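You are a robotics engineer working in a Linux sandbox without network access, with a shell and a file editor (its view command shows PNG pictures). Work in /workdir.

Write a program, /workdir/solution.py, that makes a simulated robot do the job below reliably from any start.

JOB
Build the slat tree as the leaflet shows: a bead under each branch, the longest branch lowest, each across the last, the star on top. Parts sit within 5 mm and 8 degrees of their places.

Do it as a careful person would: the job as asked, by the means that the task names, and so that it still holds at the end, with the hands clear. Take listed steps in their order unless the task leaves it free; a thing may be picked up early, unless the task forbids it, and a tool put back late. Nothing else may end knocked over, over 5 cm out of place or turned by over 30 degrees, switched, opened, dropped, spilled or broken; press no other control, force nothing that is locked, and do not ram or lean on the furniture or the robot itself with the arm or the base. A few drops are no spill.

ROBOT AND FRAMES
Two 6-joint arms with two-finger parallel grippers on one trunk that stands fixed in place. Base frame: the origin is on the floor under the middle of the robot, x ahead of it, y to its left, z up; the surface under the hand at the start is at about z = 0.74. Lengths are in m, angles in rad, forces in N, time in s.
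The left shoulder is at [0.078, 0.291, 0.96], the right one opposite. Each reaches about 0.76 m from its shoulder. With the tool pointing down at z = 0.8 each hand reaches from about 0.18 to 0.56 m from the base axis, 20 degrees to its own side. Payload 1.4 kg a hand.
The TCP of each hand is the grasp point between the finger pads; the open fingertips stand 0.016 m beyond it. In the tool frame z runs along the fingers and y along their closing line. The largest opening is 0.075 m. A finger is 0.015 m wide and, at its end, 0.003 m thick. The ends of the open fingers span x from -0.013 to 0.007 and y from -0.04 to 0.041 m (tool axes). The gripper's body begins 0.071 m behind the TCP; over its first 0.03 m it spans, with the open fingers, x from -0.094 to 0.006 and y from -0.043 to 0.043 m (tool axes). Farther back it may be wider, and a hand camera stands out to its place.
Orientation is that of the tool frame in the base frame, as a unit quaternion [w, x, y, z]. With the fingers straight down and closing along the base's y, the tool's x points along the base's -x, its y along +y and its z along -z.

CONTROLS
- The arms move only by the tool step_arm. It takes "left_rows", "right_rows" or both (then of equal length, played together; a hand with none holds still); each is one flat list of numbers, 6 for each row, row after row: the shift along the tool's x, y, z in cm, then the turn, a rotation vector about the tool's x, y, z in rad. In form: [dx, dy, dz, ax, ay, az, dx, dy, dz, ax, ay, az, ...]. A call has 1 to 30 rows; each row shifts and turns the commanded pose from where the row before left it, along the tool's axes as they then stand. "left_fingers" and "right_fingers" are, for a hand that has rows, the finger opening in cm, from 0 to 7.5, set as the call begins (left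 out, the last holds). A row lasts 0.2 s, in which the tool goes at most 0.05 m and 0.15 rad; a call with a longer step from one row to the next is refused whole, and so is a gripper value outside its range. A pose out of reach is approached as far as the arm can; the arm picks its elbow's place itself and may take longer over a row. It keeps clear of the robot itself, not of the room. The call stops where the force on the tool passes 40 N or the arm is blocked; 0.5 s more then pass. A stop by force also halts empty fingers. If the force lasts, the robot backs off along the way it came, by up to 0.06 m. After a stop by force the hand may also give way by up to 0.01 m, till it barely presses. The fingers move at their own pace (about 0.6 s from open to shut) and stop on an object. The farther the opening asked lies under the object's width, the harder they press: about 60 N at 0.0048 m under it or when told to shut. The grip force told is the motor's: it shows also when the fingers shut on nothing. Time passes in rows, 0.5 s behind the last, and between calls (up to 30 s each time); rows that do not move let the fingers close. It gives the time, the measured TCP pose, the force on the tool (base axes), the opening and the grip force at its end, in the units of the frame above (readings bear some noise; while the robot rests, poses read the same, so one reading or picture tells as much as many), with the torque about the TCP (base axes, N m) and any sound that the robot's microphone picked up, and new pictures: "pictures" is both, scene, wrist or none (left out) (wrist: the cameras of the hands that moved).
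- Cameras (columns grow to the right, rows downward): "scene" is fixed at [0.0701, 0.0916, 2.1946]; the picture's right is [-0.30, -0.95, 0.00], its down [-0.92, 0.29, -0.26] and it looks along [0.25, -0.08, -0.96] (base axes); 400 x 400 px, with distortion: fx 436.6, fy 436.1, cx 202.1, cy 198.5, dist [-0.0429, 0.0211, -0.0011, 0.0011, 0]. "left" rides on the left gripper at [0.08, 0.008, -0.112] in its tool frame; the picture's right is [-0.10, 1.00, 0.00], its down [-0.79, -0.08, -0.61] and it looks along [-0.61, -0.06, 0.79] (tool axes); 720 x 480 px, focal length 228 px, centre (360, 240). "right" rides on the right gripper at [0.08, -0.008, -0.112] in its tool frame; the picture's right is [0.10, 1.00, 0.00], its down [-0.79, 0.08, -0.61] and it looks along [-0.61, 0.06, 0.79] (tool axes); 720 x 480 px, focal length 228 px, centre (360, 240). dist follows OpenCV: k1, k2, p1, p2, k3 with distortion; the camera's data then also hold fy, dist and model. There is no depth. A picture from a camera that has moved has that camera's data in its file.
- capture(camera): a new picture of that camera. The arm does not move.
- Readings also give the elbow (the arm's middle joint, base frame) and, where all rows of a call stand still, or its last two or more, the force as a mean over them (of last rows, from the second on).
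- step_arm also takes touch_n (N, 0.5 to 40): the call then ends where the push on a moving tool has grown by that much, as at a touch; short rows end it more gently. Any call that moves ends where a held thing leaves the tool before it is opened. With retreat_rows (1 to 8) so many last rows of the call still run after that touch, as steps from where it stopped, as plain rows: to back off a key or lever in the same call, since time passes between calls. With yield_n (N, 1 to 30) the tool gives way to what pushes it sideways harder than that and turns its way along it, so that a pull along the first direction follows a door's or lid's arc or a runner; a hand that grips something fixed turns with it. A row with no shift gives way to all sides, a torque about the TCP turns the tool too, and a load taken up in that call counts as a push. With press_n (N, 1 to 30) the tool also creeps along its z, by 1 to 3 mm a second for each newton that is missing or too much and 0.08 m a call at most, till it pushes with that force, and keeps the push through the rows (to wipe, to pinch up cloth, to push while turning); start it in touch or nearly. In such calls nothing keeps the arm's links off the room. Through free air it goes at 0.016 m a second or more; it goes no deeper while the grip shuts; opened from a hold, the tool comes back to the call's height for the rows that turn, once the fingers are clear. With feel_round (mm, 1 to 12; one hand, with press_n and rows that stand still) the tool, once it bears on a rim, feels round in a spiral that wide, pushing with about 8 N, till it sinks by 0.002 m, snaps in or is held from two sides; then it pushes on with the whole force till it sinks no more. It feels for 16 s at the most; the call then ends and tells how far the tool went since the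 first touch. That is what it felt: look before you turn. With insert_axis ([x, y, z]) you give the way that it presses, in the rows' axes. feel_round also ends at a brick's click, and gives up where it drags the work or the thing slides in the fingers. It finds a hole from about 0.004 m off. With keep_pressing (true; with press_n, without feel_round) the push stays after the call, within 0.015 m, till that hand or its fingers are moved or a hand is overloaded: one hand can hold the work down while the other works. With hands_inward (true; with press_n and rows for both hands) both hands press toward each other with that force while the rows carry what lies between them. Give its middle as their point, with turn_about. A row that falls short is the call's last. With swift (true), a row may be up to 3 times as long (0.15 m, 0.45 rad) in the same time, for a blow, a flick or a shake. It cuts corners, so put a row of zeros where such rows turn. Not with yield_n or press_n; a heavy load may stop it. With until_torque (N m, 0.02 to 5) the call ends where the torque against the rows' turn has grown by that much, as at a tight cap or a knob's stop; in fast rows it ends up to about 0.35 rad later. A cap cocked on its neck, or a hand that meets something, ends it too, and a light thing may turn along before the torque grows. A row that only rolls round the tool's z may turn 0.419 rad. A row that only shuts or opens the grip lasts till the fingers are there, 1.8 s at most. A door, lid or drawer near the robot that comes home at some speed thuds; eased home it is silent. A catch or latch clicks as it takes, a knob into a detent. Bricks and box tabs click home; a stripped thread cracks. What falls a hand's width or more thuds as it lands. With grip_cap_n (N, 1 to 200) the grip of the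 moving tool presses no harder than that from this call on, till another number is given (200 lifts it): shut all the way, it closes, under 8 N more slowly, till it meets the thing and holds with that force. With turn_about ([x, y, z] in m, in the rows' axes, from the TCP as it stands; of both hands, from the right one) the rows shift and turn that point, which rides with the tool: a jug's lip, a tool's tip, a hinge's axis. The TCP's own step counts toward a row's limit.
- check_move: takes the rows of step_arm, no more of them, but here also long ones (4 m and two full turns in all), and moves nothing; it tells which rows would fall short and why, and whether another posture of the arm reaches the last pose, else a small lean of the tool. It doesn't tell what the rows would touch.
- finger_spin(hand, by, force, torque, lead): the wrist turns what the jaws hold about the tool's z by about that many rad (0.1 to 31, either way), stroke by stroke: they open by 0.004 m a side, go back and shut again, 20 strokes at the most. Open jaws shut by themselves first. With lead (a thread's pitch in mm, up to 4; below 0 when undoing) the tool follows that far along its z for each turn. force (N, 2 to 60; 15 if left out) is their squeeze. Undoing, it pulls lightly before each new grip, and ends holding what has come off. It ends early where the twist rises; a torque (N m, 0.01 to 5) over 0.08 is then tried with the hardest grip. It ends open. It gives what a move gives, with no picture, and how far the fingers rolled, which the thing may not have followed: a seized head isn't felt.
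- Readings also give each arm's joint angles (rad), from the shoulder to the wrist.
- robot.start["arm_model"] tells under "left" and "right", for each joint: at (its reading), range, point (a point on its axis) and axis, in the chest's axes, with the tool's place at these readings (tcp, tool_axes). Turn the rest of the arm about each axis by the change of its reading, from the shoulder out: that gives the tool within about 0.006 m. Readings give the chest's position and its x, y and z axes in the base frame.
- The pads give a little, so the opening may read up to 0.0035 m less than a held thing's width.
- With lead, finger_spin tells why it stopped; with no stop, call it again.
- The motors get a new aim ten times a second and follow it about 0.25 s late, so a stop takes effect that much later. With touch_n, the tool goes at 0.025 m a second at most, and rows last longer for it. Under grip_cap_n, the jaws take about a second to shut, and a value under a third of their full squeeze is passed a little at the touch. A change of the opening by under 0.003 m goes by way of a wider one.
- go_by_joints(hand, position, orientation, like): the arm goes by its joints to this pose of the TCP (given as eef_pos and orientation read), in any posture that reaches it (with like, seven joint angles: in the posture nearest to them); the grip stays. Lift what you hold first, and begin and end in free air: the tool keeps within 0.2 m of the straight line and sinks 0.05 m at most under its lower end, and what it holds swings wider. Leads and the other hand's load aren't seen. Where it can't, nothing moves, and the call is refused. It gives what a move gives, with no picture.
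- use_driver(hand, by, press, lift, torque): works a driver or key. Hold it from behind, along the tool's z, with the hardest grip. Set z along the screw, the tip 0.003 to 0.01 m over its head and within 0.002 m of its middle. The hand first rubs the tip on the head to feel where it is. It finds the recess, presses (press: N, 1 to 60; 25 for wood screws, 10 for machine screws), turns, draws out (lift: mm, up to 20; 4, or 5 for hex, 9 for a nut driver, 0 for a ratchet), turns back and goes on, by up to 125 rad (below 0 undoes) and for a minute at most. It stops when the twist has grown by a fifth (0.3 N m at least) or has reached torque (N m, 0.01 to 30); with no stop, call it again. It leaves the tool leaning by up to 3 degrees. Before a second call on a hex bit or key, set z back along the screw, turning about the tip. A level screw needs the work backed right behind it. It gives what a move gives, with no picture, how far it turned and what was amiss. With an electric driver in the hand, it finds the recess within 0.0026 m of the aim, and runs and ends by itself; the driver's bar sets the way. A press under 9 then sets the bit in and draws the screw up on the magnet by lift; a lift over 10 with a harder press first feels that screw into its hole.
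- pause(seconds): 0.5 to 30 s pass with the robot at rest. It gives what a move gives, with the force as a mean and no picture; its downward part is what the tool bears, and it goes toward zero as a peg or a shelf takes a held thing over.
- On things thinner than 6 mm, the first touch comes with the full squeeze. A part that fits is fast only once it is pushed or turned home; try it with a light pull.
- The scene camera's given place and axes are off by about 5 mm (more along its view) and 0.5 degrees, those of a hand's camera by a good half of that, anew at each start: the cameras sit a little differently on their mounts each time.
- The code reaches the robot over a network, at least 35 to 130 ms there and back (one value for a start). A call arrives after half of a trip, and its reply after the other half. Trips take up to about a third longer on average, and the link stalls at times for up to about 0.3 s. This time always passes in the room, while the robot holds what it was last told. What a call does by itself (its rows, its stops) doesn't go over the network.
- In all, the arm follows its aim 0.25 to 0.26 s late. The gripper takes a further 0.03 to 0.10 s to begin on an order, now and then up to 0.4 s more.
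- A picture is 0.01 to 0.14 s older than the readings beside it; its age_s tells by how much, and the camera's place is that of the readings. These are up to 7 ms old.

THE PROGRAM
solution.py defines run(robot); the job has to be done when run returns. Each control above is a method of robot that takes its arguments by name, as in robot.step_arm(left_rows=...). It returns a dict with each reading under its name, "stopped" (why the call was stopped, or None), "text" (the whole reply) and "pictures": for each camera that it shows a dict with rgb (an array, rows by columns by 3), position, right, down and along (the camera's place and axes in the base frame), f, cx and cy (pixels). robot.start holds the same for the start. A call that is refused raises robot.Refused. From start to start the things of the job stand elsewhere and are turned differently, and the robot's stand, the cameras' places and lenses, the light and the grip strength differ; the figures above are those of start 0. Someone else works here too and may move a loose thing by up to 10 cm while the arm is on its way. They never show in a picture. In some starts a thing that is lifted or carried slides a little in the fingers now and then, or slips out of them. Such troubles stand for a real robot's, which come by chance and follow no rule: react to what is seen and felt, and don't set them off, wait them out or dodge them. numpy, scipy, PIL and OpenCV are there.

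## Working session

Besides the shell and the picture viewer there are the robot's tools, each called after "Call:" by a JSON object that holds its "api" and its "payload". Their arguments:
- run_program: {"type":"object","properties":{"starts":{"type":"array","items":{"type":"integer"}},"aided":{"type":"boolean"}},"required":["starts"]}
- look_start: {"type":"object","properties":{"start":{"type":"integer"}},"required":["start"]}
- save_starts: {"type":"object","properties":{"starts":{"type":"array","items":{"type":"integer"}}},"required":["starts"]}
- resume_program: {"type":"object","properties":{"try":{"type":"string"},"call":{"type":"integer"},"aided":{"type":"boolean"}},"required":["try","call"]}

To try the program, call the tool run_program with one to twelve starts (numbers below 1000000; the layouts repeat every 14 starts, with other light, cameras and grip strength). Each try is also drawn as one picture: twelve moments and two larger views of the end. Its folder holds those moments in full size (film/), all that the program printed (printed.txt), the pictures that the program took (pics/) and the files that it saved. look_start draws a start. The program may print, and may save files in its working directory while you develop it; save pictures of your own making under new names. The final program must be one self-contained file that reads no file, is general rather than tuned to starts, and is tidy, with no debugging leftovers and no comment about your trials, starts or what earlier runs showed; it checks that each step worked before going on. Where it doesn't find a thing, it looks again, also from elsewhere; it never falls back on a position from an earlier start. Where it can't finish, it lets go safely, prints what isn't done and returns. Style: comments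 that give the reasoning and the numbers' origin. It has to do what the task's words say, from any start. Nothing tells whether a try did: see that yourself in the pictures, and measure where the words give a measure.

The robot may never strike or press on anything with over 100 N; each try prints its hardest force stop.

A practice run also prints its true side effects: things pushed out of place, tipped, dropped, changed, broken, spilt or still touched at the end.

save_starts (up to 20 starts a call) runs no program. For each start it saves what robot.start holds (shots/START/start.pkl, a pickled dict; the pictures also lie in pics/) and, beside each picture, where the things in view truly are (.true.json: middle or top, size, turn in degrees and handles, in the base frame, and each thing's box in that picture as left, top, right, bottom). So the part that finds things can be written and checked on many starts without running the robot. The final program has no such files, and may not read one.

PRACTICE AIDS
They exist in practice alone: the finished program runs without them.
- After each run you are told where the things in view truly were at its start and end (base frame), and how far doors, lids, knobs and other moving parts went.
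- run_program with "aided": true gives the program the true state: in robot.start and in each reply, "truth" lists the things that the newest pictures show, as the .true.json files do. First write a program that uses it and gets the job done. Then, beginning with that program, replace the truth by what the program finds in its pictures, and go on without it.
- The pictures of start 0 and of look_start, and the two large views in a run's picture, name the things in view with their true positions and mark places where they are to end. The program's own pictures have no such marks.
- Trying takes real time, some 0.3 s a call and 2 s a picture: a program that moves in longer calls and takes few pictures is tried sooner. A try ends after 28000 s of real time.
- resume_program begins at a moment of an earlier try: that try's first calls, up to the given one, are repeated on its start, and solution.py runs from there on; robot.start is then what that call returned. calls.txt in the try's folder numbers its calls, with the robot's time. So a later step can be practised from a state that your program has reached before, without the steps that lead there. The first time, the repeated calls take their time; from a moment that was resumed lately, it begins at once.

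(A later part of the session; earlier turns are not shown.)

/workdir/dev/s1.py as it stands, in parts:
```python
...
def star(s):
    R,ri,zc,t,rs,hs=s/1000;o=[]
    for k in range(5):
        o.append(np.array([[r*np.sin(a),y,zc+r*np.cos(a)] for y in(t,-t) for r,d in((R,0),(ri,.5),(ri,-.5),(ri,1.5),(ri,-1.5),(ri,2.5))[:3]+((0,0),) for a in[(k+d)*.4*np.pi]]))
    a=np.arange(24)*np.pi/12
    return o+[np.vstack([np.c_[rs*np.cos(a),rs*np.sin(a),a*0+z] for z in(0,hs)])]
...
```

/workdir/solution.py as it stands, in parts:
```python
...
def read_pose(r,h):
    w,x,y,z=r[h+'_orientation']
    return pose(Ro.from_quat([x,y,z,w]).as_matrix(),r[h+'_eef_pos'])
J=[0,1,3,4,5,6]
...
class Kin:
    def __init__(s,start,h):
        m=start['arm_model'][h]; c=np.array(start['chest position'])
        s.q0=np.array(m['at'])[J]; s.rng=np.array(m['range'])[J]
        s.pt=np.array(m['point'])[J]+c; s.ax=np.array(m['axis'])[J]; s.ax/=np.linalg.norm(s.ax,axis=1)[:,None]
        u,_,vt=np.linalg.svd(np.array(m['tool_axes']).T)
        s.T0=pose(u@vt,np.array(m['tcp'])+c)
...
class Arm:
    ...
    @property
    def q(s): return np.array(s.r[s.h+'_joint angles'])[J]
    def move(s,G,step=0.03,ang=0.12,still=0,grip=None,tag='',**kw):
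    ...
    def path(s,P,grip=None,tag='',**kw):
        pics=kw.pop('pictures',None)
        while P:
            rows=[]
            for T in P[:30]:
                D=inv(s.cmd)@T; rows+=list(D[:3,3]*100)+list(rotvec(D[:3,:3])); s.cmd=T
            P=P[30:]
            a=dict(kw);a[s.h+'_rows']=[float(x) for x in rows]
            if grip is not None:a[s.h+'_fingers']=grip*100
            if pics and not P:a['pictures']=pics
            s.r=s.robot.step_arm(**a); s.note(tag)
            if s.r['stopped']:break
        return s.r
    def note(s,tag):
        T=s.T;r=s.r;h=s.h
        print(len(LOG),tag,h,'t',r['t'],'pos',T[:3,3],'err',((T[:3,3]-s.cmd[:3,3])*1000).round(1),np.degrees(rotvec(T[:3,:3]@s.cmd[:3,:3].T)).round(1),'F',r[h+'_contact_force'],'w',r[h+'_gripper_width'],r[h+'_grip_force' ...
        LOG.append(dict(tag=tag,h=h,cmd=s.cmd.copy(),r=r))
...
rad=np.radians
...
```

View /workdir/v1.png

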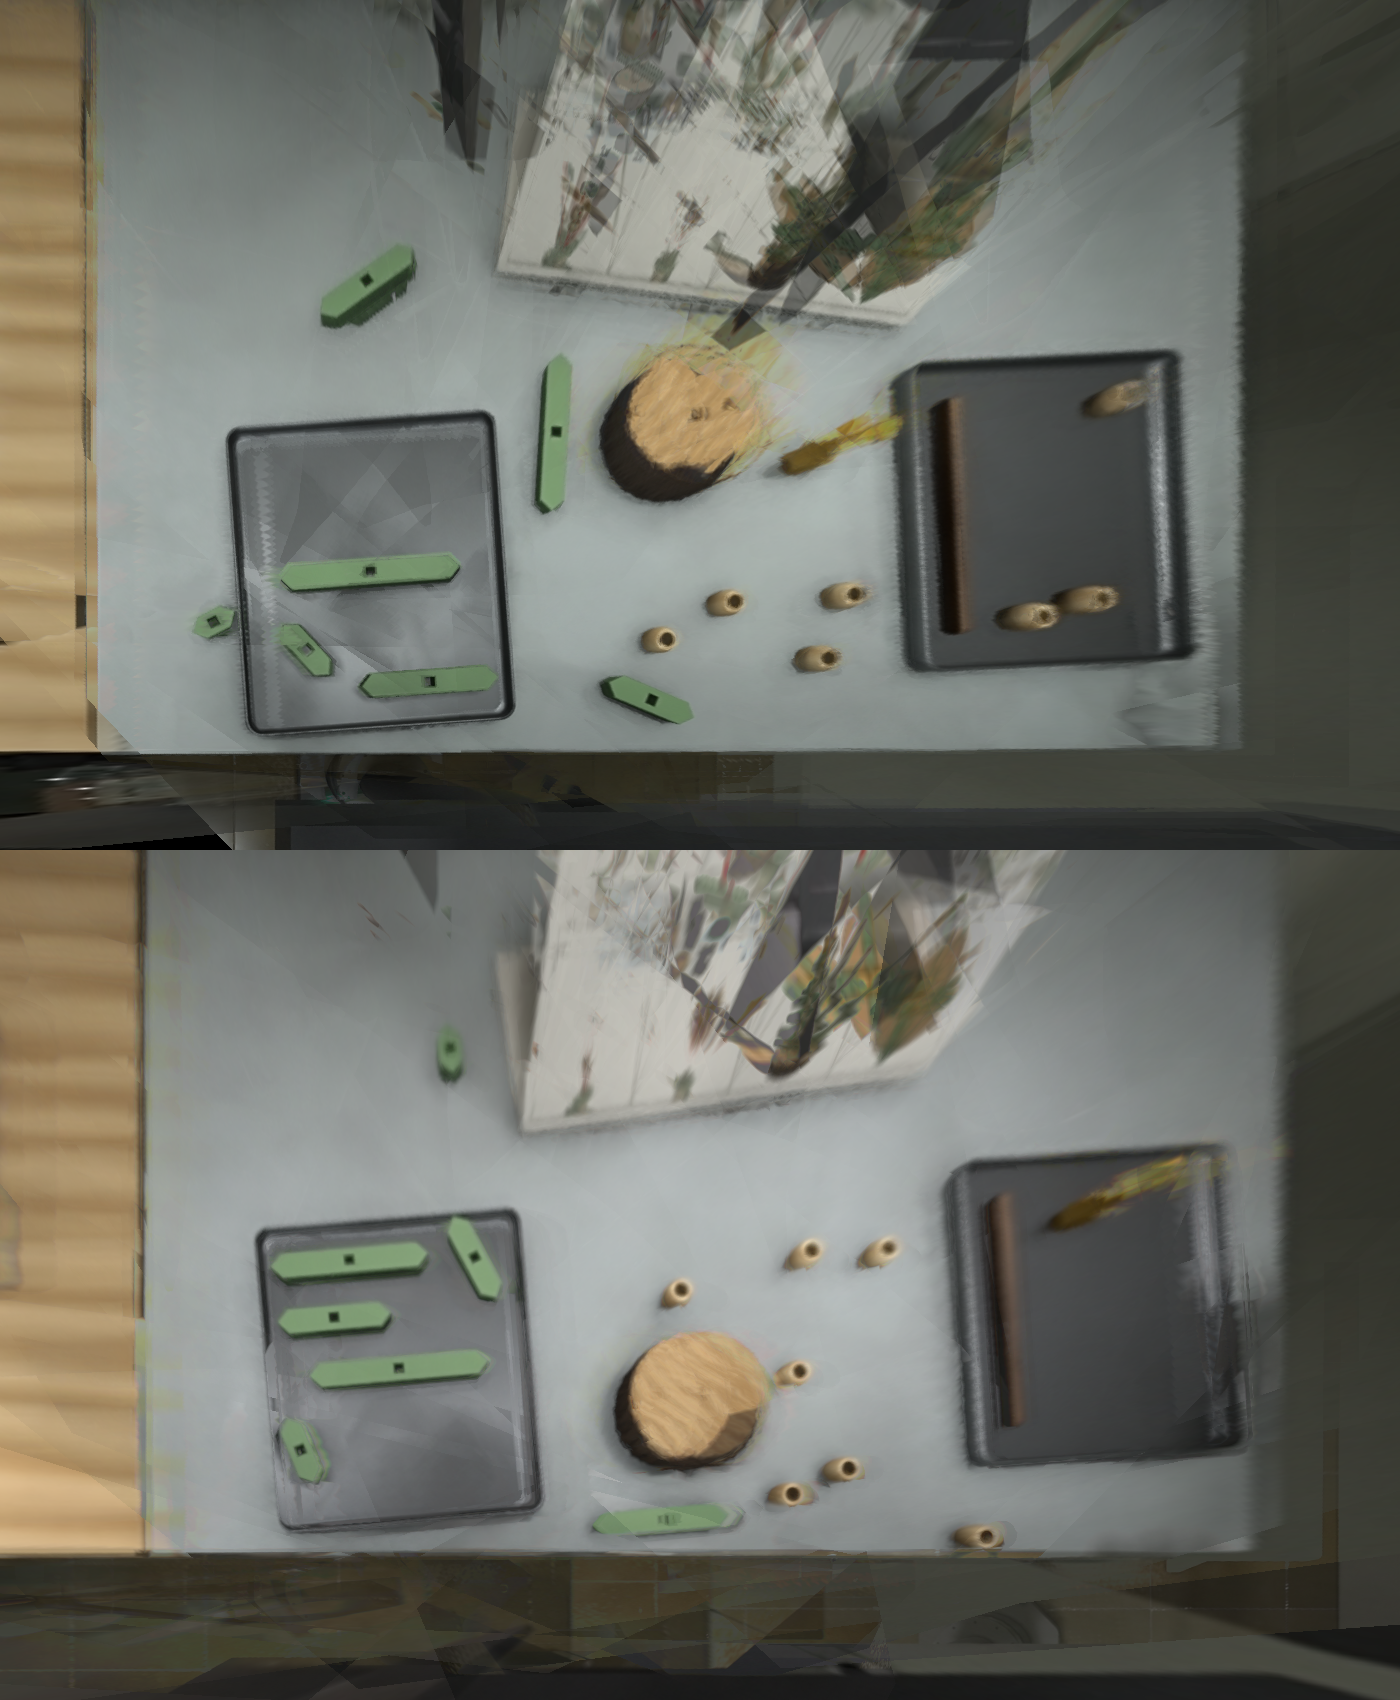

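```bash
mkdir -p /workdir/src && cd /workdir/src && df -h /workdir | tail -1 && cat > a_geom.py <<'E'
import math
from itertools import product

import cv2
import numpy as np
from scipy.spatial import ConvexHull
from scipy.spatial.transform import Rotation

# ---------------------------------------------------------------- geometry

DEG = math.pi / 180
UP = np.array([0.0, 0.0, 1.0])


def rot_x(a):
    c, s = math.cos(a), math.sin(a)
    return np.array([[1, 0, 0], [0, c, -s], [0, s, c]])


def rot_y(a):
    c, s = math.cos(a), math.sin(a)
    return np.array([[c, 0, s], [0, 1, 0], [-s, 0, c]])


def rot_z(a):
    c, s = math.cos(a), math.sin(a)
    return np.array([[c, -s, 0], [s, c, 0], [0, 0, 1]])


def rot(vector):
    return cv2.Rodrigues(np.array(vector, float))[0]


def rotvec(R):
    return Rotation.from_matrix(R).as_rotvec()


def pose(R=np.eye(3), p=(0, 0, 0)):
    T = np.eye(4)
    T[:3, :3], T[:3, 3] = R, p
    return T


def inv(T):
    return pose(T[:3, :3].T, -T[:3, :3].T @ T[:3, 3])


def apply(T, points):
    return points @ T[:3, :3].T + T[:3, 3]


def shifted(T, by):
    return pose(T[:3, :3], T[:3, 3] + by)


def nudge(x):
    """The pose for six numbers: a rotation vector, then a shift."""
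    return pose(rot(x[:3]), x[3:])


def between(A, B, step):
    """Poses on the straight way from A (left out) to B; 1 rad counts as 0.3 m."""
    turn, shift = rotvec(A[:3, :3].T @ B[:3, :3]), B[:3, 3] - A[:3, 3]
    n = max(1, math.ceil(max(norm(shift), 0.3 * norm(turn)) / step))
    return [pose(A[:3, :3] @ rot(turn * i / n), A[:3, 3] + shift * i / n) for i in range(1, n + 1)]


def norm(v):
    return float(np.linalg.norm(v))


def wrap(a, period=2 * math.pi):
    return (a + period / 2) % period - period / 2


def yaw_of(T):
    return math.atan2(T[1, 0], T[0, 0])


def ramp(x, low, high):
    return np.clip((x - low) / (high - low), 0, 1)


def hand_axes(yaw, lean):
    """Tool axes with a level closing line; the fingers point down and, by lean, toward yaw."""
    return rot_z(yaw) @ rot_y(math.pi - lean)


def box(xs, ys, zs):
    return np.array(list(product(xs, ys, zs)), float)


def circle(radius, z, n=24):
    a = np.arange(n) * 2 * math.pi / n
    return np.c_[radius * np.cos(a), radius * np.sin(a), np.full(n, z)]


class Solid:
    """A convex piece. It gives outlines, hides things from a camera and tells clearances."""

    def __init__(self, *corners):
        self.corners = np.vstack(corners)
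        hull = ConvexHull(self.corners)
        planes = np.unique(hull.equations.round(6), axis=0)
        self.normals, self.offsets = planes[:, :3], planes[:, 3]
        self.middle = self.corners.mean(0)
        self.radius = np.linalg.norm(self.corners - self.middle, axis=1).max()
        gap = 0.005 if np.ptp(self.corners, axis=0).min() < 0.04 else 0.02
        edges = {tuple(sorted((s[i], s[i - 1]))) for s in hull.simplices for i in range(3)}
        dots = np.vstack([np.linspace(a, b, 2 + int(norm(a - b) / gap))
                          for a, b in self.corners[sorted(edges)]])
        self.dots = dots[np.unique((dots / gap).round(), axis=0, return_index=True)[1]]

    def clearance(self, points):
        """Least distance of the points from the solid (never too large; 0.05 m at most)."""
        near = points[((points - self.middle) ** 2).sum(1) < (self.radius + 0.05) ** 2]
        return (near @ self.normals.T + self.offsets).max(1).min(initial=0.05)

    def hides(self, eye, points, grow):
        """Which points the solid, grown by a margin, hides from the eye."""
        height = self.normals @ eye + self.offsets - grow
        slope = (points - eye) @ self.normals.T + 1e-12
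        cross = -height / slope
        enter = np.where(slope < 0, cross, 0).max(1).clip(0)
        return enter < np.where(slope > 0, cross, 1).min(1).clip(max=1)


E
cat > b_parts.py <<'E'
# ---------------------------------------------------------------- the kit
# All sizes are the kit's own, in m, measured in close pictures of its parts.

TABLE_Z = 0.74
TRAY_HALF, TRAY_FLOOR, TRAY_RIM = (0.155, 0.135), 0.004, 0.013
STAND_RADIUS, STAND_HEIGHT, STAND_DEPTH = 0.061, 0.036, 0.028
TRUNK_LENGTH, TRUNK_WIDTH = 0.237, 0.010
BEAD_WIDTH, BEAD_HEIGHT = 0.027, 0.016
BRANCH_WIDTH, BRANCH_HEIGHT, BRANCH_POINT = 0.024, 0.012, 0.011
BRANCH_LENGTHS = (0.180, 0.158, 0.136, 0.114, 0.092, 0.070, 0.048)
STAR_HEIGHT, STAR_WIDTH, STAR_DEPTH = 0.062, 0.014, 0.013


class Shape:
    """A part's form about its middle, z up as in the finished tree.

    rims: level rings on its top, as (corners, colour inside). rests: the ways in
    which it can lie, as (turn, height of the middle), the usual one first.
    period: the turn about z after which it looks the same.
    """

    def __init__(self, kind, solids, width, height, rests, period, rims=(), length=0.0):
        self.kind, self.solids, self.width, self.height = kind, solids, width, height
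        self.rests, self.period, self.rims, self.length = rests, period, rims, length
        self.corners = np.vstack([s.corners for s in solids])
        self.dots = np.vstack([s.dots for s in solids])
        self.name = f"{length * 1000:.0f} mm branch" if kind == "branch" else kind


def square(side, z):
    return box((-side / 2, side / 2), (-side / 2, side / 2), [z])


def branch_shape(length):
    x, y, z = length / 2, BRANCH_WIDTH / 2, BRANCH_HEIGHT / 2
    slat = Solid(box((-x, x), [0], (-z, z)), box((BRANCH_POINT - x, x - BRANCH_POINT), (-y, y), (-z, z)))
    return Shape("branch", [slat], BRANCH_WIDTH, BRANCH_HEIGHT, [(np.eye(3), z), (rot_x(90 * DEG), y)],
                 math.pi, [(square(0.0105, z), "dark")], length)


def star_solids():
    """Five points (radii 29 and 14 mm, 33 mm up) on a round socket (24 mm wide, 18 mm high)."""
    foot = -STAR_HEIGHT / 2
    kite = np.array([[r * math.sin(a), y, r * math.cos(a)] for y in (-STAR_WIDTH / 2, STAR_WIDTH / 2)
                     for r, a in ((0.029, 0), (0.014, 36 * DEG), (0.014, -36 * DEG), (0, 0))])
    points = [Solid(kite @ rot_y(72 * DEG * k) + (foot + 0.033) * UP) for k in range(5)]
    return points + [Solid(circle(0.012, foot), circle(0.012, foot + 0.018))]


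STAND = Shape("stand", [Solid(*(circle(STAND_RADIUS, z * STAND_HEIGHT) for z in (-0.5, 0.5)))],
              2 * STAND_RADIUS, STAND_HEIGHT, [(np.eye(3), STAND_HEIGHT / 2)], math.pi / 2,
              [(circle(0.0595, STAND_HEIGHT / 2, 48), "light"), (square(0.012, STAND_HEIGHT / 2), "dark")])
# Both ends of the trunk taper to half its width over their last 4 mm.
TRUNK = Shape("trunk", [Solid(*(square(side * TRUNK_WIDTH, end * (TRUNK_LENGTH / 2 - back))
                                for end in (-1, 1) for side, back in ((0.5, 0), (1, 0.004))))],
              TRUNK_WIDTH, TRUNK_LENGTH, [(rot_y(90 * DEG), TRUNK_WIDTH / 2)], math.pi / 2)
BEAD = Shape("bead", [Solid(*(circle(math.sqrt(BEAD_WIDTH ** 2 / 4 - z * z), z)
                              for z in np.linspace(-0.5, 0.5, 7) * BEAD_HEIGHT))],
             BEAD_WIDTH, BEAD_HEIGHT, [(np.eye(3), BEAD_HEIGHT / 2), (rot_x(90 * DEG), BEAD_WIDTH / 2)],
             0.0, [(circle(0.0073, BEAD_HEIGHT / 2), "dark")])
BRANCHES = [branch_shape(length) for length in BRANCH_LENGTHS]
STAR = Shape("star", star_solids(), STAR_WIDTH, STAR_HEIGHT,
             [(np.eye(3), STAR_HEIGHT / 2), (rot_x(96.5 * DEG), 0.0105)], math.pi)
# The leaflet's order: stand, trunk, then a bead and a branch seven times, then the star.
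STACK = [shape for branch in BRANCHES for shape in (BEAD, branch)] + [STAR]
KIT = [STAND, TRUNK] + STACK


class Estimate:
    """A pose that a fit may change: a first guess, and how far off it may be (rad, m, own axes)."""

    def expect(self, T, spread=np.zeros(6)):
        self.guess, self.spread, self.x, self.T = T, np.array(spread, float), np.zeros(6), T
        return self

    def update(self):
        self.T = self.guess @ nudge(self.x * self.spread)

    def twists(self):
        """How each of its numbers moves it: turn and shift about the base's origin, 6 x 6."""
        R, p = self.T[:3, :3], self.T[:3, 3]
        return np.block([[R, np.zeros((3, 3))], [np.cross(p, R.T).T, R]]) * self.spread


class Part(Estimate):
    def __init__(self, shape, T):
        self.shape = shape
        self.expect(T)

    def loosen(self, shift, turn, rise=0.0, tilt=0.0):
        """Let a fit move it: level shift, turn about the vertical, rise and tilt."""
        vertical = np.arange(3) == abs(self.T[2, :3]).argmax()
        spread = np.r_[np.where(vertical, turn, tilt), np.where(vertical, rise, shift)]
        spread[2] *= self.shape.period > 0
        return self.expect(self.T, spread)

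    @property
    def xy(self):
        return self.T[:2, 3]

    def pieces(self):
        return [(solid, self.T) for solid in self.shape.solids]


E
cat > c_arm.py <<'E'
# ---------------------------------------------------------------- the arms

JOINTS = [0, 1, 3, 4, 5, 6]  # of the seven readings, the third belongs to no real joint
# Link sizes, as arm_model gives them: the two shoulder axes lie 0.02 m apart, then come
# upper arm, forearm, the wrist's link and the TCP's place from the wrist's last two axes.
SHOULDER, UPPER_ARM, FOREARM, WRIST = 0.02, 0.264, np.array([0.245, 0, 0.06]), 0.074
TCP_OFFSET = np.array([0.044, 0, 0.1663])
LINK_MASSES = (1.2, 1.0, 0.45, 0.4, 0.6)  # rough, in kg: the calibration scales their effect
LINK_SOLIDS = (Solid(box((-0.035, 0.035), (-0.045, 0.045), (0, 0.30))),
               Solid(box((-0.03, 0.28), (-0.04, 0.04), (0.025, 0.095))),
               Solid(box((-0.03, 0.105), (-0.035, 0.035), (-0.03, 0.10))))
# Gripper body (the task's figures), wrist motor, and the camera with its rod, in tool axes.
HAND_SOLIDS = [Solid(box((-0.094, 0.006), (-0.05, 0.05), (-0.101, -0.071))),
               Solid(box((-0.09, -0.014), (-0.03, 0.03), (-0.17, -0.10)))]
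CAMERA_SOLIDS = [Solid(box((-0.012, 0.012), (-0.02, 0.02), (-0.022, 0)) @ rot_y(38 * DEG) + [0.08, 0, -0.112]),
                 Solid(box((-0.014, 0.08), (-0.012, 0.012), (-0.135, -0.118)))]
# A fingertip's outline as its camera sees it; y counts outward from the pad.
FINGER_LINE = np.array([[5.5, 19.6, -40], [5.5, 7.7, -11.6], [5.5, 2.8, 15.7],
                        [5.5, 0.45, 15.7], [-9.0, 0.45, 15.7], [-39.0, 0.45, -30]]) / 1000
FINGER_SOLIDS = {side: [Solid(*(box((back, 0.0055), (0, side * thick), [z]) for back, thick, z in pair))
                        for pair in (((-0.009, 0.003, 0.0157), (-0.027, 0.008, -0.012)),
                                     ((-0.027, 0.008, -0.012), (-0.052, 0.024, -0.05)),
                                     ((-0.052, 0.024, -0.05), (-0.094, 0.036, -0.074)))]
                 for side in (-1, 1)}

# What lies between the motors' readings and the true pose, as (usual value, spread): the
# joints' zeros; their give under gravity (per N m), play under gravity and give under
# friction; the tilt and shift of the arm's foot; the camera's seat. The spreads cover the
# task's "some millimetres and 2 to 6 degrees"; the survey fits all of it anew.
ERRORS = {"zero": (np.zeros(6), np.array([0.4, 0.8, 0.8, 3, 2.5, 2.5]) * DEG),
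          "sag": (np.array([0, 0.04, 0.06, 0.22, 0.03, 0]) * DEG, np.array([0, 0.03, 0.07, 0.12, 0.1, 0]) * DEG),
          "play": (np.array([0, 0, 0, 0.1, 0.13, 0]) * DEG, np.array([0, 0, 0, 0.08, 0.07, 0]) * DEG),
          "drag": (np.array([-0.1, -0.13, -0.12, -0.09, -0.2, -0.08]), np.full(6, 0.05)),
          "foot": (np.array([0, -0.9 * DEG, 0, 0, 0, 0]), np.r_[0.4 * DEG, 0.5 * DEG, 0, 0.012, 0.006, 0.008]),
          "camera": (np.zeros(6), np.repeat([0.25 * DEG, 0.003], 3))}
ERROR_MEAN, ERROR_SPREAD = (np.array([pair[i] for pair in ERRORS.values()]) for i in (0, 1))


def hand_pieces(tool, opening, camera=True):
    fingers = [(solid, shifted(tool, tool[:3, 1] * side * opening / 2))
               for side, solids in FINGER_SOLIDS.items() for solid in solids]
    return fingers + [(solid, tool) for solid in HAND_SOLIDS + CAMERA_SOLIDS * camera]


class Posture:
    """One reading of an arm, with all that its true pose depends on."""

    def __init__(self, arm, reply):
        w, x, y, z = reply[arm.name + "_orientation"]
        self.read = pose(Rotation.from_quat([x, y, z, w]).as_matrix(), reply[arm.name + "_eef_pos"])
        self.q = np.array(reply[arm.name + "_joint angles"])[JOINTS]
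        self.opening = reply[arm.name + "_gripper_width"]
        self.force = np.array(reply[arm.name + "_contact_force"])
        self.torque = arm.gravity(self.q)
        self.fine = inv(arm.frames(self.q)[-1]) @ self.read  # the pose has more digits than the angles
        self.lag = np.zeros(6)


class Arm:
    def __init__(self, name, start):
        self.name, self.side = name, 1 if name == "left" else -1
        model = start["arm_model"][name]
        self.limits = np.array(model["range"])[JOINTS]
        self.foot = np.array(start["chest position"]) + np.array(model["point"][0]) * [1, 1, 0]
        self.now = Posture(self, start)
        self.aim, self.aim_q = self.now.read, self.now.q  # rows count from the commanded pose
        picture = start["pictures"][name]
        axes = Rotation.from_matrix(np.array([picture[k] for k in ("right", "down", "along")]).T)
        self.given_mount = inv(self.now.read) @ pose(axes.as_matrix(), picture["position"])
        self.x = np.zeros(ERROR_MEAN.size)
        self.white = None
        self.held, self.in_hand = None, None  # the part in the fingers and its pose in tool axes
        self.update()

    def update(self):
        self.errors = dict(zip(ERRORS, ERROR_MEAN + ERROR_SPREAD * self.x.reshape(-1, 6)))
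        self.base = pose(p=self.foot) @ nudge(self.errors["foot"]) @ pose(p=-self.foot)
        self.mount = self.given_mount @ nudge(self.errors["camera"])

    def frames(self, q):
        """Frames of upper arm, forearm, wrist and tool for these joint angles."""
        R = rot_z(-self.side * q[0])
        upper = pose(R @ rot_y(q[1]), self.foot + SHOULDER * R[:, 0])
        fore = upper @ pose(rot_y(q[2] - math.pi / 2), UPPER_ARM * UP)
        wrist = fore @ pose(rot_y(q[3]), FOREARM)
        R = rot_z(self.side * (q[4] - math.pi / 2)) @ rot_x(-self.side * q[5]) @ rot_y(math.pi / 2)
        return upper, fore, wrist, wrist @ pose(R, R @ TCP_OFFSET + [WRIST, 0, 0])

    def solve(self, tool):
        """Joint angles (elbow up) for a tool pose, and how much of the arm's length is to spare."""
        R = tool[:3, :3]
        x, y, z = tool[:3, 3] - R @ TCP_OFFSET - self.foot
        bearing = math.atan2(y, x)
        R = rot_z(-bearing) @ R
        pitch = math.pi / 2 + math.atan2(-R[0, 2], -R[2, 2])
        swing = math.asin(max(-1, min(1, R[1, 2])))
        R = (rot_y(pitch) @ rot_z(swing)).T @ R
        out, up = math.hypot(x, y) - SHOULDER - WRIST * math.cos(pitch), z + WRIST * math.sin(pitch)
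        a, b, span = UPPER_ARM, norm(FOREARM), math.hypot(out, up)
        raised = math.atan2(up, out) + math.acos(min(1, (a * a + span * span - b * b) / (2 * a * span)))
        fore = (math.atan2(up - a * math.sin(raised), out - a * math.cos(raised))
                - math.atan2(FOREARM[2], FOREARM[0]))
        q = np.array([-self.side * bearing, math.pi / 2 - raised, raised - fore, pitch + fore,
                      math.pi / 2 + self.side * swing, -self.side * math.atan2(R[2, 1], R[1, 1])])
        return q, a + b - span

    def gravity(self, q):
        """The torque of the arm's weight about each joint."""
        upper, fore, wrist, tool = self.frames(q)
        joints = [upper[:3, 3], fore[:3, 3], wrist[:3, 3], apply(tool, -TCP_OFFSET)]
        centres = np.array([(a + b) / 2 for a, b in zip(joints, joints[1:])]
                           + [joints[3] + d * tool[:3, 2] for d in (0.016, 0.076)])
        torque = np.zeros(6)
        for j, axis in enumerate([upper[:3, 1]] * 3 + [self.side * wrist[:3, 2]]):
            lever = np.dot(LINK_MASSES[j:], centres[j:] - joints[j])
            torque[j + 1] = 9.8 * (lever[0] * axis[1] - lever[1] * axis[0])
        return torque

    def slack(self, torque):
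        """True joint angles less the motors', at rest."""
        return self.errors["zero"] + self.errors["sag"] * torque + self.errors["play"] * np.tanh(torque / 0.1)

    def true_tool(self, posture):
        q = posture.q + self.slack(posture.torque) + self.errors["drag"] * posture.lag
        return self.base @ self.frames(q)[-1] @ posture.fine

    @property
    def tool(self):
        return self.true_tool(self.now)

    def motors_for(self, tool):
        """Motor angles that truly bring the tool there, and the room left to the arm's limits.

        Room is in rad; 1 mm of length to spare counts as 0.01 rad.
        """
        q, spare = self.solve(inv(self.base) @ tool)
        if spare < 0:
            return q, 10 * spare
        q = q - self.slack(self.gravity(q))
        return q, min(10 * spare, (q - self.limits[:, 0]).min(), (self.limits[:, 1] - q).min())

    def true_frames(self, q):
        return [self.base @ T for T in self.frames(q + self.slack(self.gravity(q)))]

    def pieces(self, q=None):
        """The arm's solids and those of what it holds, at these motor angles or as it stands."""
        *links, tool = self.true_frames(self.now.q if q is None else q)
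        load = [(solid, tool @ self.in_hand) for solid in self.held.shape.solids] if self.held else []
        return list(zip(LINK_SOLIDS, links)) + hand_pieces(tool, self.now.opening) + load


E
cd ../dev; cat > rec.py <<'E'

# ---- dev only: record replies
import pickle as _pk, time as _tm
class _Rec:
    def __init__(s,robot):
        s.r=robot;s.start=robot.start;s.Refused=robot.Refused;s.log=[('start',{},s.slim(robot.start))];s.last=robot.start
    def slim(s,r):
        r=dict(r);r['pictures']={k:{a:b for a,b in p.items() if a!='rgb'} for k,p in (r.get('pictures') or {}).items()};return r
    def __getattr__(s,n):
        def f(**k):
            try: r=getattr(s.r,n)(**k)
            except s.Refused as e:
                s.log.append((n,k,str(e)));raise
            s.log.append((n,k,s.slim(r)));s.last=r;return r
        return f
_run=run
def run(robot):
    global REC
    REC=_Rec(robot)
    try:_run(REC)
    finally:_pk.dump(REC.log,open('log.pkl','wb'))
E
cat > e3.py <<'E'
SURVEY=[(0.30,0.17,0.98,0,0),(0.37,0.25,0.99,0,10),(0.29,0.42,0.97,0,0),(0.47,0.45,1.0,20,20),(0.48,0.30,0.97,70,5),(0.45,0.14,1.0,80,40),(0.50,0.15,1.0,0,40),(0.45,0.14,0.88,35,30),(0.50,0.33,0.90,0,20),(0.36,0.42,0.91,-70,15),(0.24,0.28,0.95,80,0)]
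def run(robot):
    arms=[Arm(n,robot.start) for n in('left','right')]
    for i,(x,y,z,yaw,lean) in enumerate(SURVEY):
        Q=[a.motors_for(pose(hand_axes(-a.side*yaw*DEG,lean*DEG),[x,a.side*y,z])) for a in arms]
        assert min(q[1] for q in Q)>0.03,(i,Q)
        n=int(max(abs(q[0]-a.aim_q).sum() for q,a in zip(Q,arms))/0.13)+1
        n=min(n+1,28);args={}
        for a,(q,_) in zip(arms,Q):
            rows=[]
            for qq in list(np.linspace(a.aim_q,q,n+1)[1:])+[q]*2:
                T=a.frames(qq)[-1];D=inv(a.aim)@T;a.aim=T;rows+=[*(D[:3,3]*100),*rotvec(D[:3,:3])]
            a.aim_q=q;args[a.name+'_rows']=[float(v) for v in rows];args[a.name+'_fingers']=7.5 if i%3==1 else 1.0
        r=robot.step_arm(**args,pictures='wrist')
        if r['stopped']:print(i,r['stopped'])
E
cat ../src/a_geom.py ../src/b_parts.py ../src/c_arm.py e3.py rec.py > ../solution.py; cd ..; python3 - <<'E'
import pickle,solution as S,numpy as np
class R:
    start=pickle.load(open('shots/0/start.pkl','rb'));Refused=KeyError
    def step_arm(s,**k):
        r=np.array(k['right_rows']).reshape(-1,6);print(len(r),np.linalg.norm(r[:,:3],axis=1).max().round(1),np.linalg.norm(r[:,3:],axis=1).max().round(3));return {'stopped':None}
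S._run(R())
a=S.Arm('left',R.start);print(a.solve(a.now.read),a.now.q,a.now.torque)
E
```

```text
/dev/vda        252G  2.1G   80G   3% /
18 1.7 0.001
10 1.4 0.023
15 1.6 0.016
17 1.3 0.034
14 1.3 0.077
18 1.1 0.041
27 0.3 0.063
16 1.0 0.047
16 1.5 0.046
21 1.0 0.065
30 1.1 0.094
(array([0.45691462, 0.12983936, 1.58631883, 1.41741398, 1.56802687,
       0.44892577]), 0.11252066461094312) [0.457 0.131 1.585 1.419 1.569 0.449] [0.00000000e+00 5.83856335e+00 4.80780165e+00 9.21625976e-03
 9.15387749e-04 0.00000000e+00]
```

```bash
cd /workdir; ls; ls src dev runs shots | head -100
```

```text
cmp.py
col.py
dev
m_scene.png
mm.py
mont.py
pics
pnp0.py
runs
shots
solution.py
src
start0
sum.py
v1.png
v2.png
dev:
arm0.py
e1.py
e2.py
e3.py
f1.py
kin.py
m1.pkl
m1.py
m2.py
m3.pkl
m3.py
m4.py
m5.py
m6.py
rec.py
s1.py
t1.py
t2.py
vis0.py

runs:
002_start0
003_start0
003_start12
003_start3
003_start5

shots:
0
1
10
11
12
13
14
15
16
17
18
19
2
20
21
22
23
24
25
26
27
3
4
5
6
7
8
9

src:
a_geom.py
b_parts.py
c_arm.py
```

```bash
cd /workdir; cat src/a_geom.py src/b_parts.py
```

```text
import math
from itertools import product

import cv2
import numpy as np
from scipy.spatial import ConvexHull
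from scipy.spatial.transform import Rotation

# ---------------------------------------------------------------- geometry

DEG = math.pi / 180
UP = np.array([0.0, 0.0, 1.0])


def rot_x(a):
    c, s = math.cos(a), math.sin(a)
    return np.array([[1, 0, 0], [0, c, -s], [0, s, c]])


def rot_y(a):
    c, s = math.cos(a), math.sin(a)
    return np.array([[c, 0, s], [0, 1, 0], [-s, 0, c]])


def rot_z(a):
    c, s = math.cos(a), math.sin(a)
    return np.array([[c, -s, 0], [s, c, 0], [0, 0, 1]])


def rot(vector):
    return cv2.Rodrigues(np.array(vector, float))[0]


def rotvec(R):
    return Rotation.from_matrix(R).as_rotvec()


def pose(R=np.eye(3), p=(0, 0, 0)):
    T = np.eye(4)
    T[:3, :3], T[:3, 3] = R, p
    return T


def inv(T):
    return pose(T[:3, :3].T, -T[:3, :3].T @ T[:3, 3])


def apply(T, points):
    return points @ T[:3, :3].T + T[:3, 3]


def shifted(T, by):
    return pose(T[:3, :3], T[:3, 3] + by)


def nudge(x):
    """The pose for six numbers: a rotation vector, then a shift."""
    return pose(rot(x[:3]), x[3:])


def between(A, B, step):
    """Poses on the straight way from A (left out) to B; 1 rad counts as 0.3 m."""
    turn, shift = rotvec(A[:3, :3].T @ B[:3, :3]), B[:3, 3] - A[:3, 3]
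    n = max(1, math.ceil(max(norm(shift), 0.3 * norm(turn)) / step))
    return [pose(A[:3, :3] @ rot(turn * i / n), A[:3, 3] + shift * i / n) for i in range(1, n + 1)]


def norm(v):
    return float(np.linalg.norm(v))


def wrap(a, period=2 * math.pi):
    return (a + period / 2) % period - period / 2


def yaw_of(T):
    return math.atan2(T[1, 0], T[0, 0])


def ramp(x, low, high):
    return np.clip((x - low) / (high - low), 0, 1)


def hand_axes(yaw, lean):
    """Tool axes with a level closing line; the fingers point down and, by lean, toward yaw."""
    return rot_z(yaw) @ rot_y(math.pi - lean)


def box(xs, ys, zs):
    return np.array(list(product(xs, ys, zs)), float)


def circle(radius, z, n=24):
    a = np.arange(n) * 2 * math.pi / n
    return np.c_[radius * np.cos(a), radius * np.sin(a), np.full(n, z)]


class Solid:
    """A convex piece. It gives outlines, hides things from a camera and tells clearances."""

    def __init__(self, *corners):
        self.corners = np.vstack(corners)
        hull = ConvexHull(self.corners)
        planes = np.unique(hull.equations.round(6), axis=0)
        self.normals, self.offsets = planes[:, :3], planes[:, 3]
        self.middle = self.corners.mean(0)
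        self.radius = np.linalg.norm(self.corners - self.middle, axis=1).max()
        gap = 0.005 if np.ptp(self.corners, axis=0).min() < 0.04 else 0.02
        edges = {tuple(sorted((s[i], s[i - 1]))) for s in hull.simplices for i in range(3)}
        dots = np.vstack([np.linspace(a, b, 2 + int(norm(a - b) / gap))
                          for a, b in self.corners[sorted(edges)]])
        self.dots = dots[np.unique((dots / gap).round(), axis=0, return_index=True)[1]]

    def clearance(self, points):
        """Least distance of the points from the solid (never too large; 0.05 m at most)."""
        near = points[((points - self.middle) ** 2).sum(1) < (self.radius + 0.05) ** 2]
        return (near @ self.normals.T + self.offsets).max(1).min(initial=0.05)

    def hides(self, eye, points, grow):
        """Which points the solid, grown by a margin, hides from the eye."""
        height = self.normals @ eye + self.offsets - grow
        slope = (points - eye) @ self.normals.T + 1e-12
        cross = -height / slope
        enter = np.where(slope < 0, cross, 0).max(1).clip(0)
        return enter < np.where(slope > 0, cross, 1).min(1).clip(max=1)


# ---------------------------------------------------------------- the kit
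# All sizes are the kit's own, in m, measured in close pictures of its parts.

TABLE_Z = 0.74
TRAY_HALF, TRAY_FLOOR, TRAY_RIM = (0.155, 0.135), 0.004, 0.013
STAND_RADIUS, STAND_HEIGHT, STAND_DEPTH = 0.061, 0.036, 0.028
TRUNK_LENGTH, TRUNK_WIDTH = 0.237, 0.010
BEAD_WIDTH, BEAD_HEIGHT = 0.027, 0.016
BRANCH_WIDTH, BRANCH_HEIGHT, BRANCH_POINT = 0.024, 0.012, 0.011
BRANCH_LENGTHS = (0.180, 0.158, 0.136, 0.114, 0.092, 0.070, 0.048)
STAR_HEIGHT, STAR_WIDTH, STAR_DEPTH = 0.062, 0.014, 0.013


class Shape:
    """A part's form about its middle, z up as in the finished tree.

    rims: level rings on its top, as (corners, colour inside). rests: the ways in
    which it can lie, as (turn, height of the middle), the usual one first.
    period: the turn about z after which it looks the same.
    """

    def __init__(self, kind, solids, width, height, rests, period, rims=(), length=0.0):
        self.kind, self.solids, self.width, self.height = kind, solids, width, height
        self.rests, self.period, self.rims, self.length = rests, period, rims, length
        self.corners = np.vstack([s.corners for s in solids])
        self.dots = np.vstack([s.dots for s in solids])
        self.name = f"{length * 1000:.0f} mm branch" if kind == "branch" else kind


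def square(side, z):
    return box((-side / 2, side / 2), (-side / 2, side / 2), [z])


def branch_shape(length):
    x, y, z = length / 2, BRANCH_WIDTH / 2, BRANCH_HEIGHT / 2
    slat = Solid(box((-x, x), [0], (-z, z)), box((BRANCH_POINT - x, x - BRANCH_POINT), (-y, y), (-z, z)))
    return Shape("branch", [slat], BRANCH_WIDTH, BRANCH_HEIGHT, [(np.eye(3), z), (rot_x(90 * DEG), y)],
                 math.pi, [(square(0.0105, z), "dark")], length)


def star_solids():
    """Five points (radii 29 and 14 mm, 33 mm up) on a round socket (24 mm wide, 18 mm high)."""
    foot = -STAR_HEIGHT / 2
    kite = np.array([[r * math.sin(a), y, r * math.cos(a)] for y in (-STAR_WIDTH / 2, STAR_WIDTH / 2)
                     for r, a in ((0.029, 0), (0.014, 36 * DEG), (0.014, -36 * DEG), (0, 0))])
    points = [Solid(kite @ rot_y(72 * DEG * k) + (foot + 0.033) * UP) for k in range(5)]
    return points + [Solid(circle(0.012, foot), circle(0.012, foot + 0.018))]


STAND = Shape("stand", [Solid(*(circle(STAND_RADIUS, z * STAND_HEIGHT) for z in (-0.5, 0.5)))],
              2 * STAND_RADIUS, STAND_HEIGHT, [(np.eye(3), STAND_HEIGHT / 2)], math.pi / 2,
              [(circle(0.0595, STAND_HEIGHT / 2, 48), "light"), (square(0.012, STAND_HEIGHT / 2), "dark")])
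# Both ends of the trunk taper to half its width over their last 4 mm.
TRUNK = Shape("trunk", [Solid(*(square(side * TRUNK_WIDTH, end * (TRUNK_LENGTH / 2 - back))
                                for end in (-1, 1) for side, back in ((0.5, 0), (1, 0.004))))],
              TRUNK_WIDTH, TRUNK_LENGTH, [(rot_y(90 * DEG), TRUNK_WIDTH / 2)], math.pi / 2)
BEAD = Shape("bead", [Solid(*(circle(math.sqrt(BEAD_WIDTH ** 2 / 4 - z * z), z)
                              for z in np.linspace(-0.5, 0.5, 7) * BEAD_HEIGHT))],
             BEAD_WIDTH, BEAD_HEIGHT, [(np.eye(3), BEAD_HEIGHT / 2), (rot_x(90 * DEG), BEAD_WIDTH / 2)],
             0.0, [(circle(0.0073, BEAD_HEIGHT / 2), "dark")])
BRANCHES = [branch_shape(length) for length in BRANCH_LENGTHS]
STAR = Shape("star", star_solids(), STAR_WIDTH, STAR_HEIGHT,
             [(np.eye(3), STAR_HEIGHT / 2), (rot_x(96.5 * DEG), 0.0105)], math.pi)
# The leaflet's order: stand, trunk, then a bead and a branch seven times, then the star.
STACK = [shape for branch in BRANCHES for shape in (BEAD, branch)] + [STAR]
KIT = [STAND, TRUNK] + STACK


class Estimate:
    """A pose that a fit may change: a first guess, and how far off it may be (rad, m, own axes)."""

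    def expect(self, T, spread=np.zeros(6)):
        self.guess, self.spread, self.x, self.T = T, np.array(spread, float), np.zeros(6), T
        return self

    def update(self):
        self.T = self.guess @ nudge(self.x * self.spread)

    def twists(self):
        """How each of its numbers moves it: turn and shift about the base's origin, 6 x 6."""
        R, p = self.T[:3, :3], self.T[:3, 3]
        return np.block([[R, np.zeros((3, 3))], [np.cross(p, R.T).T, R]]) * self.spread


class Part(Estimate):
    def __init__(self, shape, T):
        self.shape = shape
        self.expect(T)

    def loosen(self, shift, turn, rise=0.0, tilt=0.0):
        """Let a fit move it: level shift, turn about the vertical, rise and tilt."""
        vertical = np.arange(3) == abs(self.T[2, :3]).argmax()
        spread = np.r_[np.where(vertical, turn, tilt), np.where(vertical, rise, shift)]
        spread[2] *= self.shape.period > 0
        return self.expect(self.T, spread)

    @property
    def xy(self):
        return self.T[:2, 3]

    def pieces(self):
        return [(solid, self.T) for solid in self.shape.solids]
```

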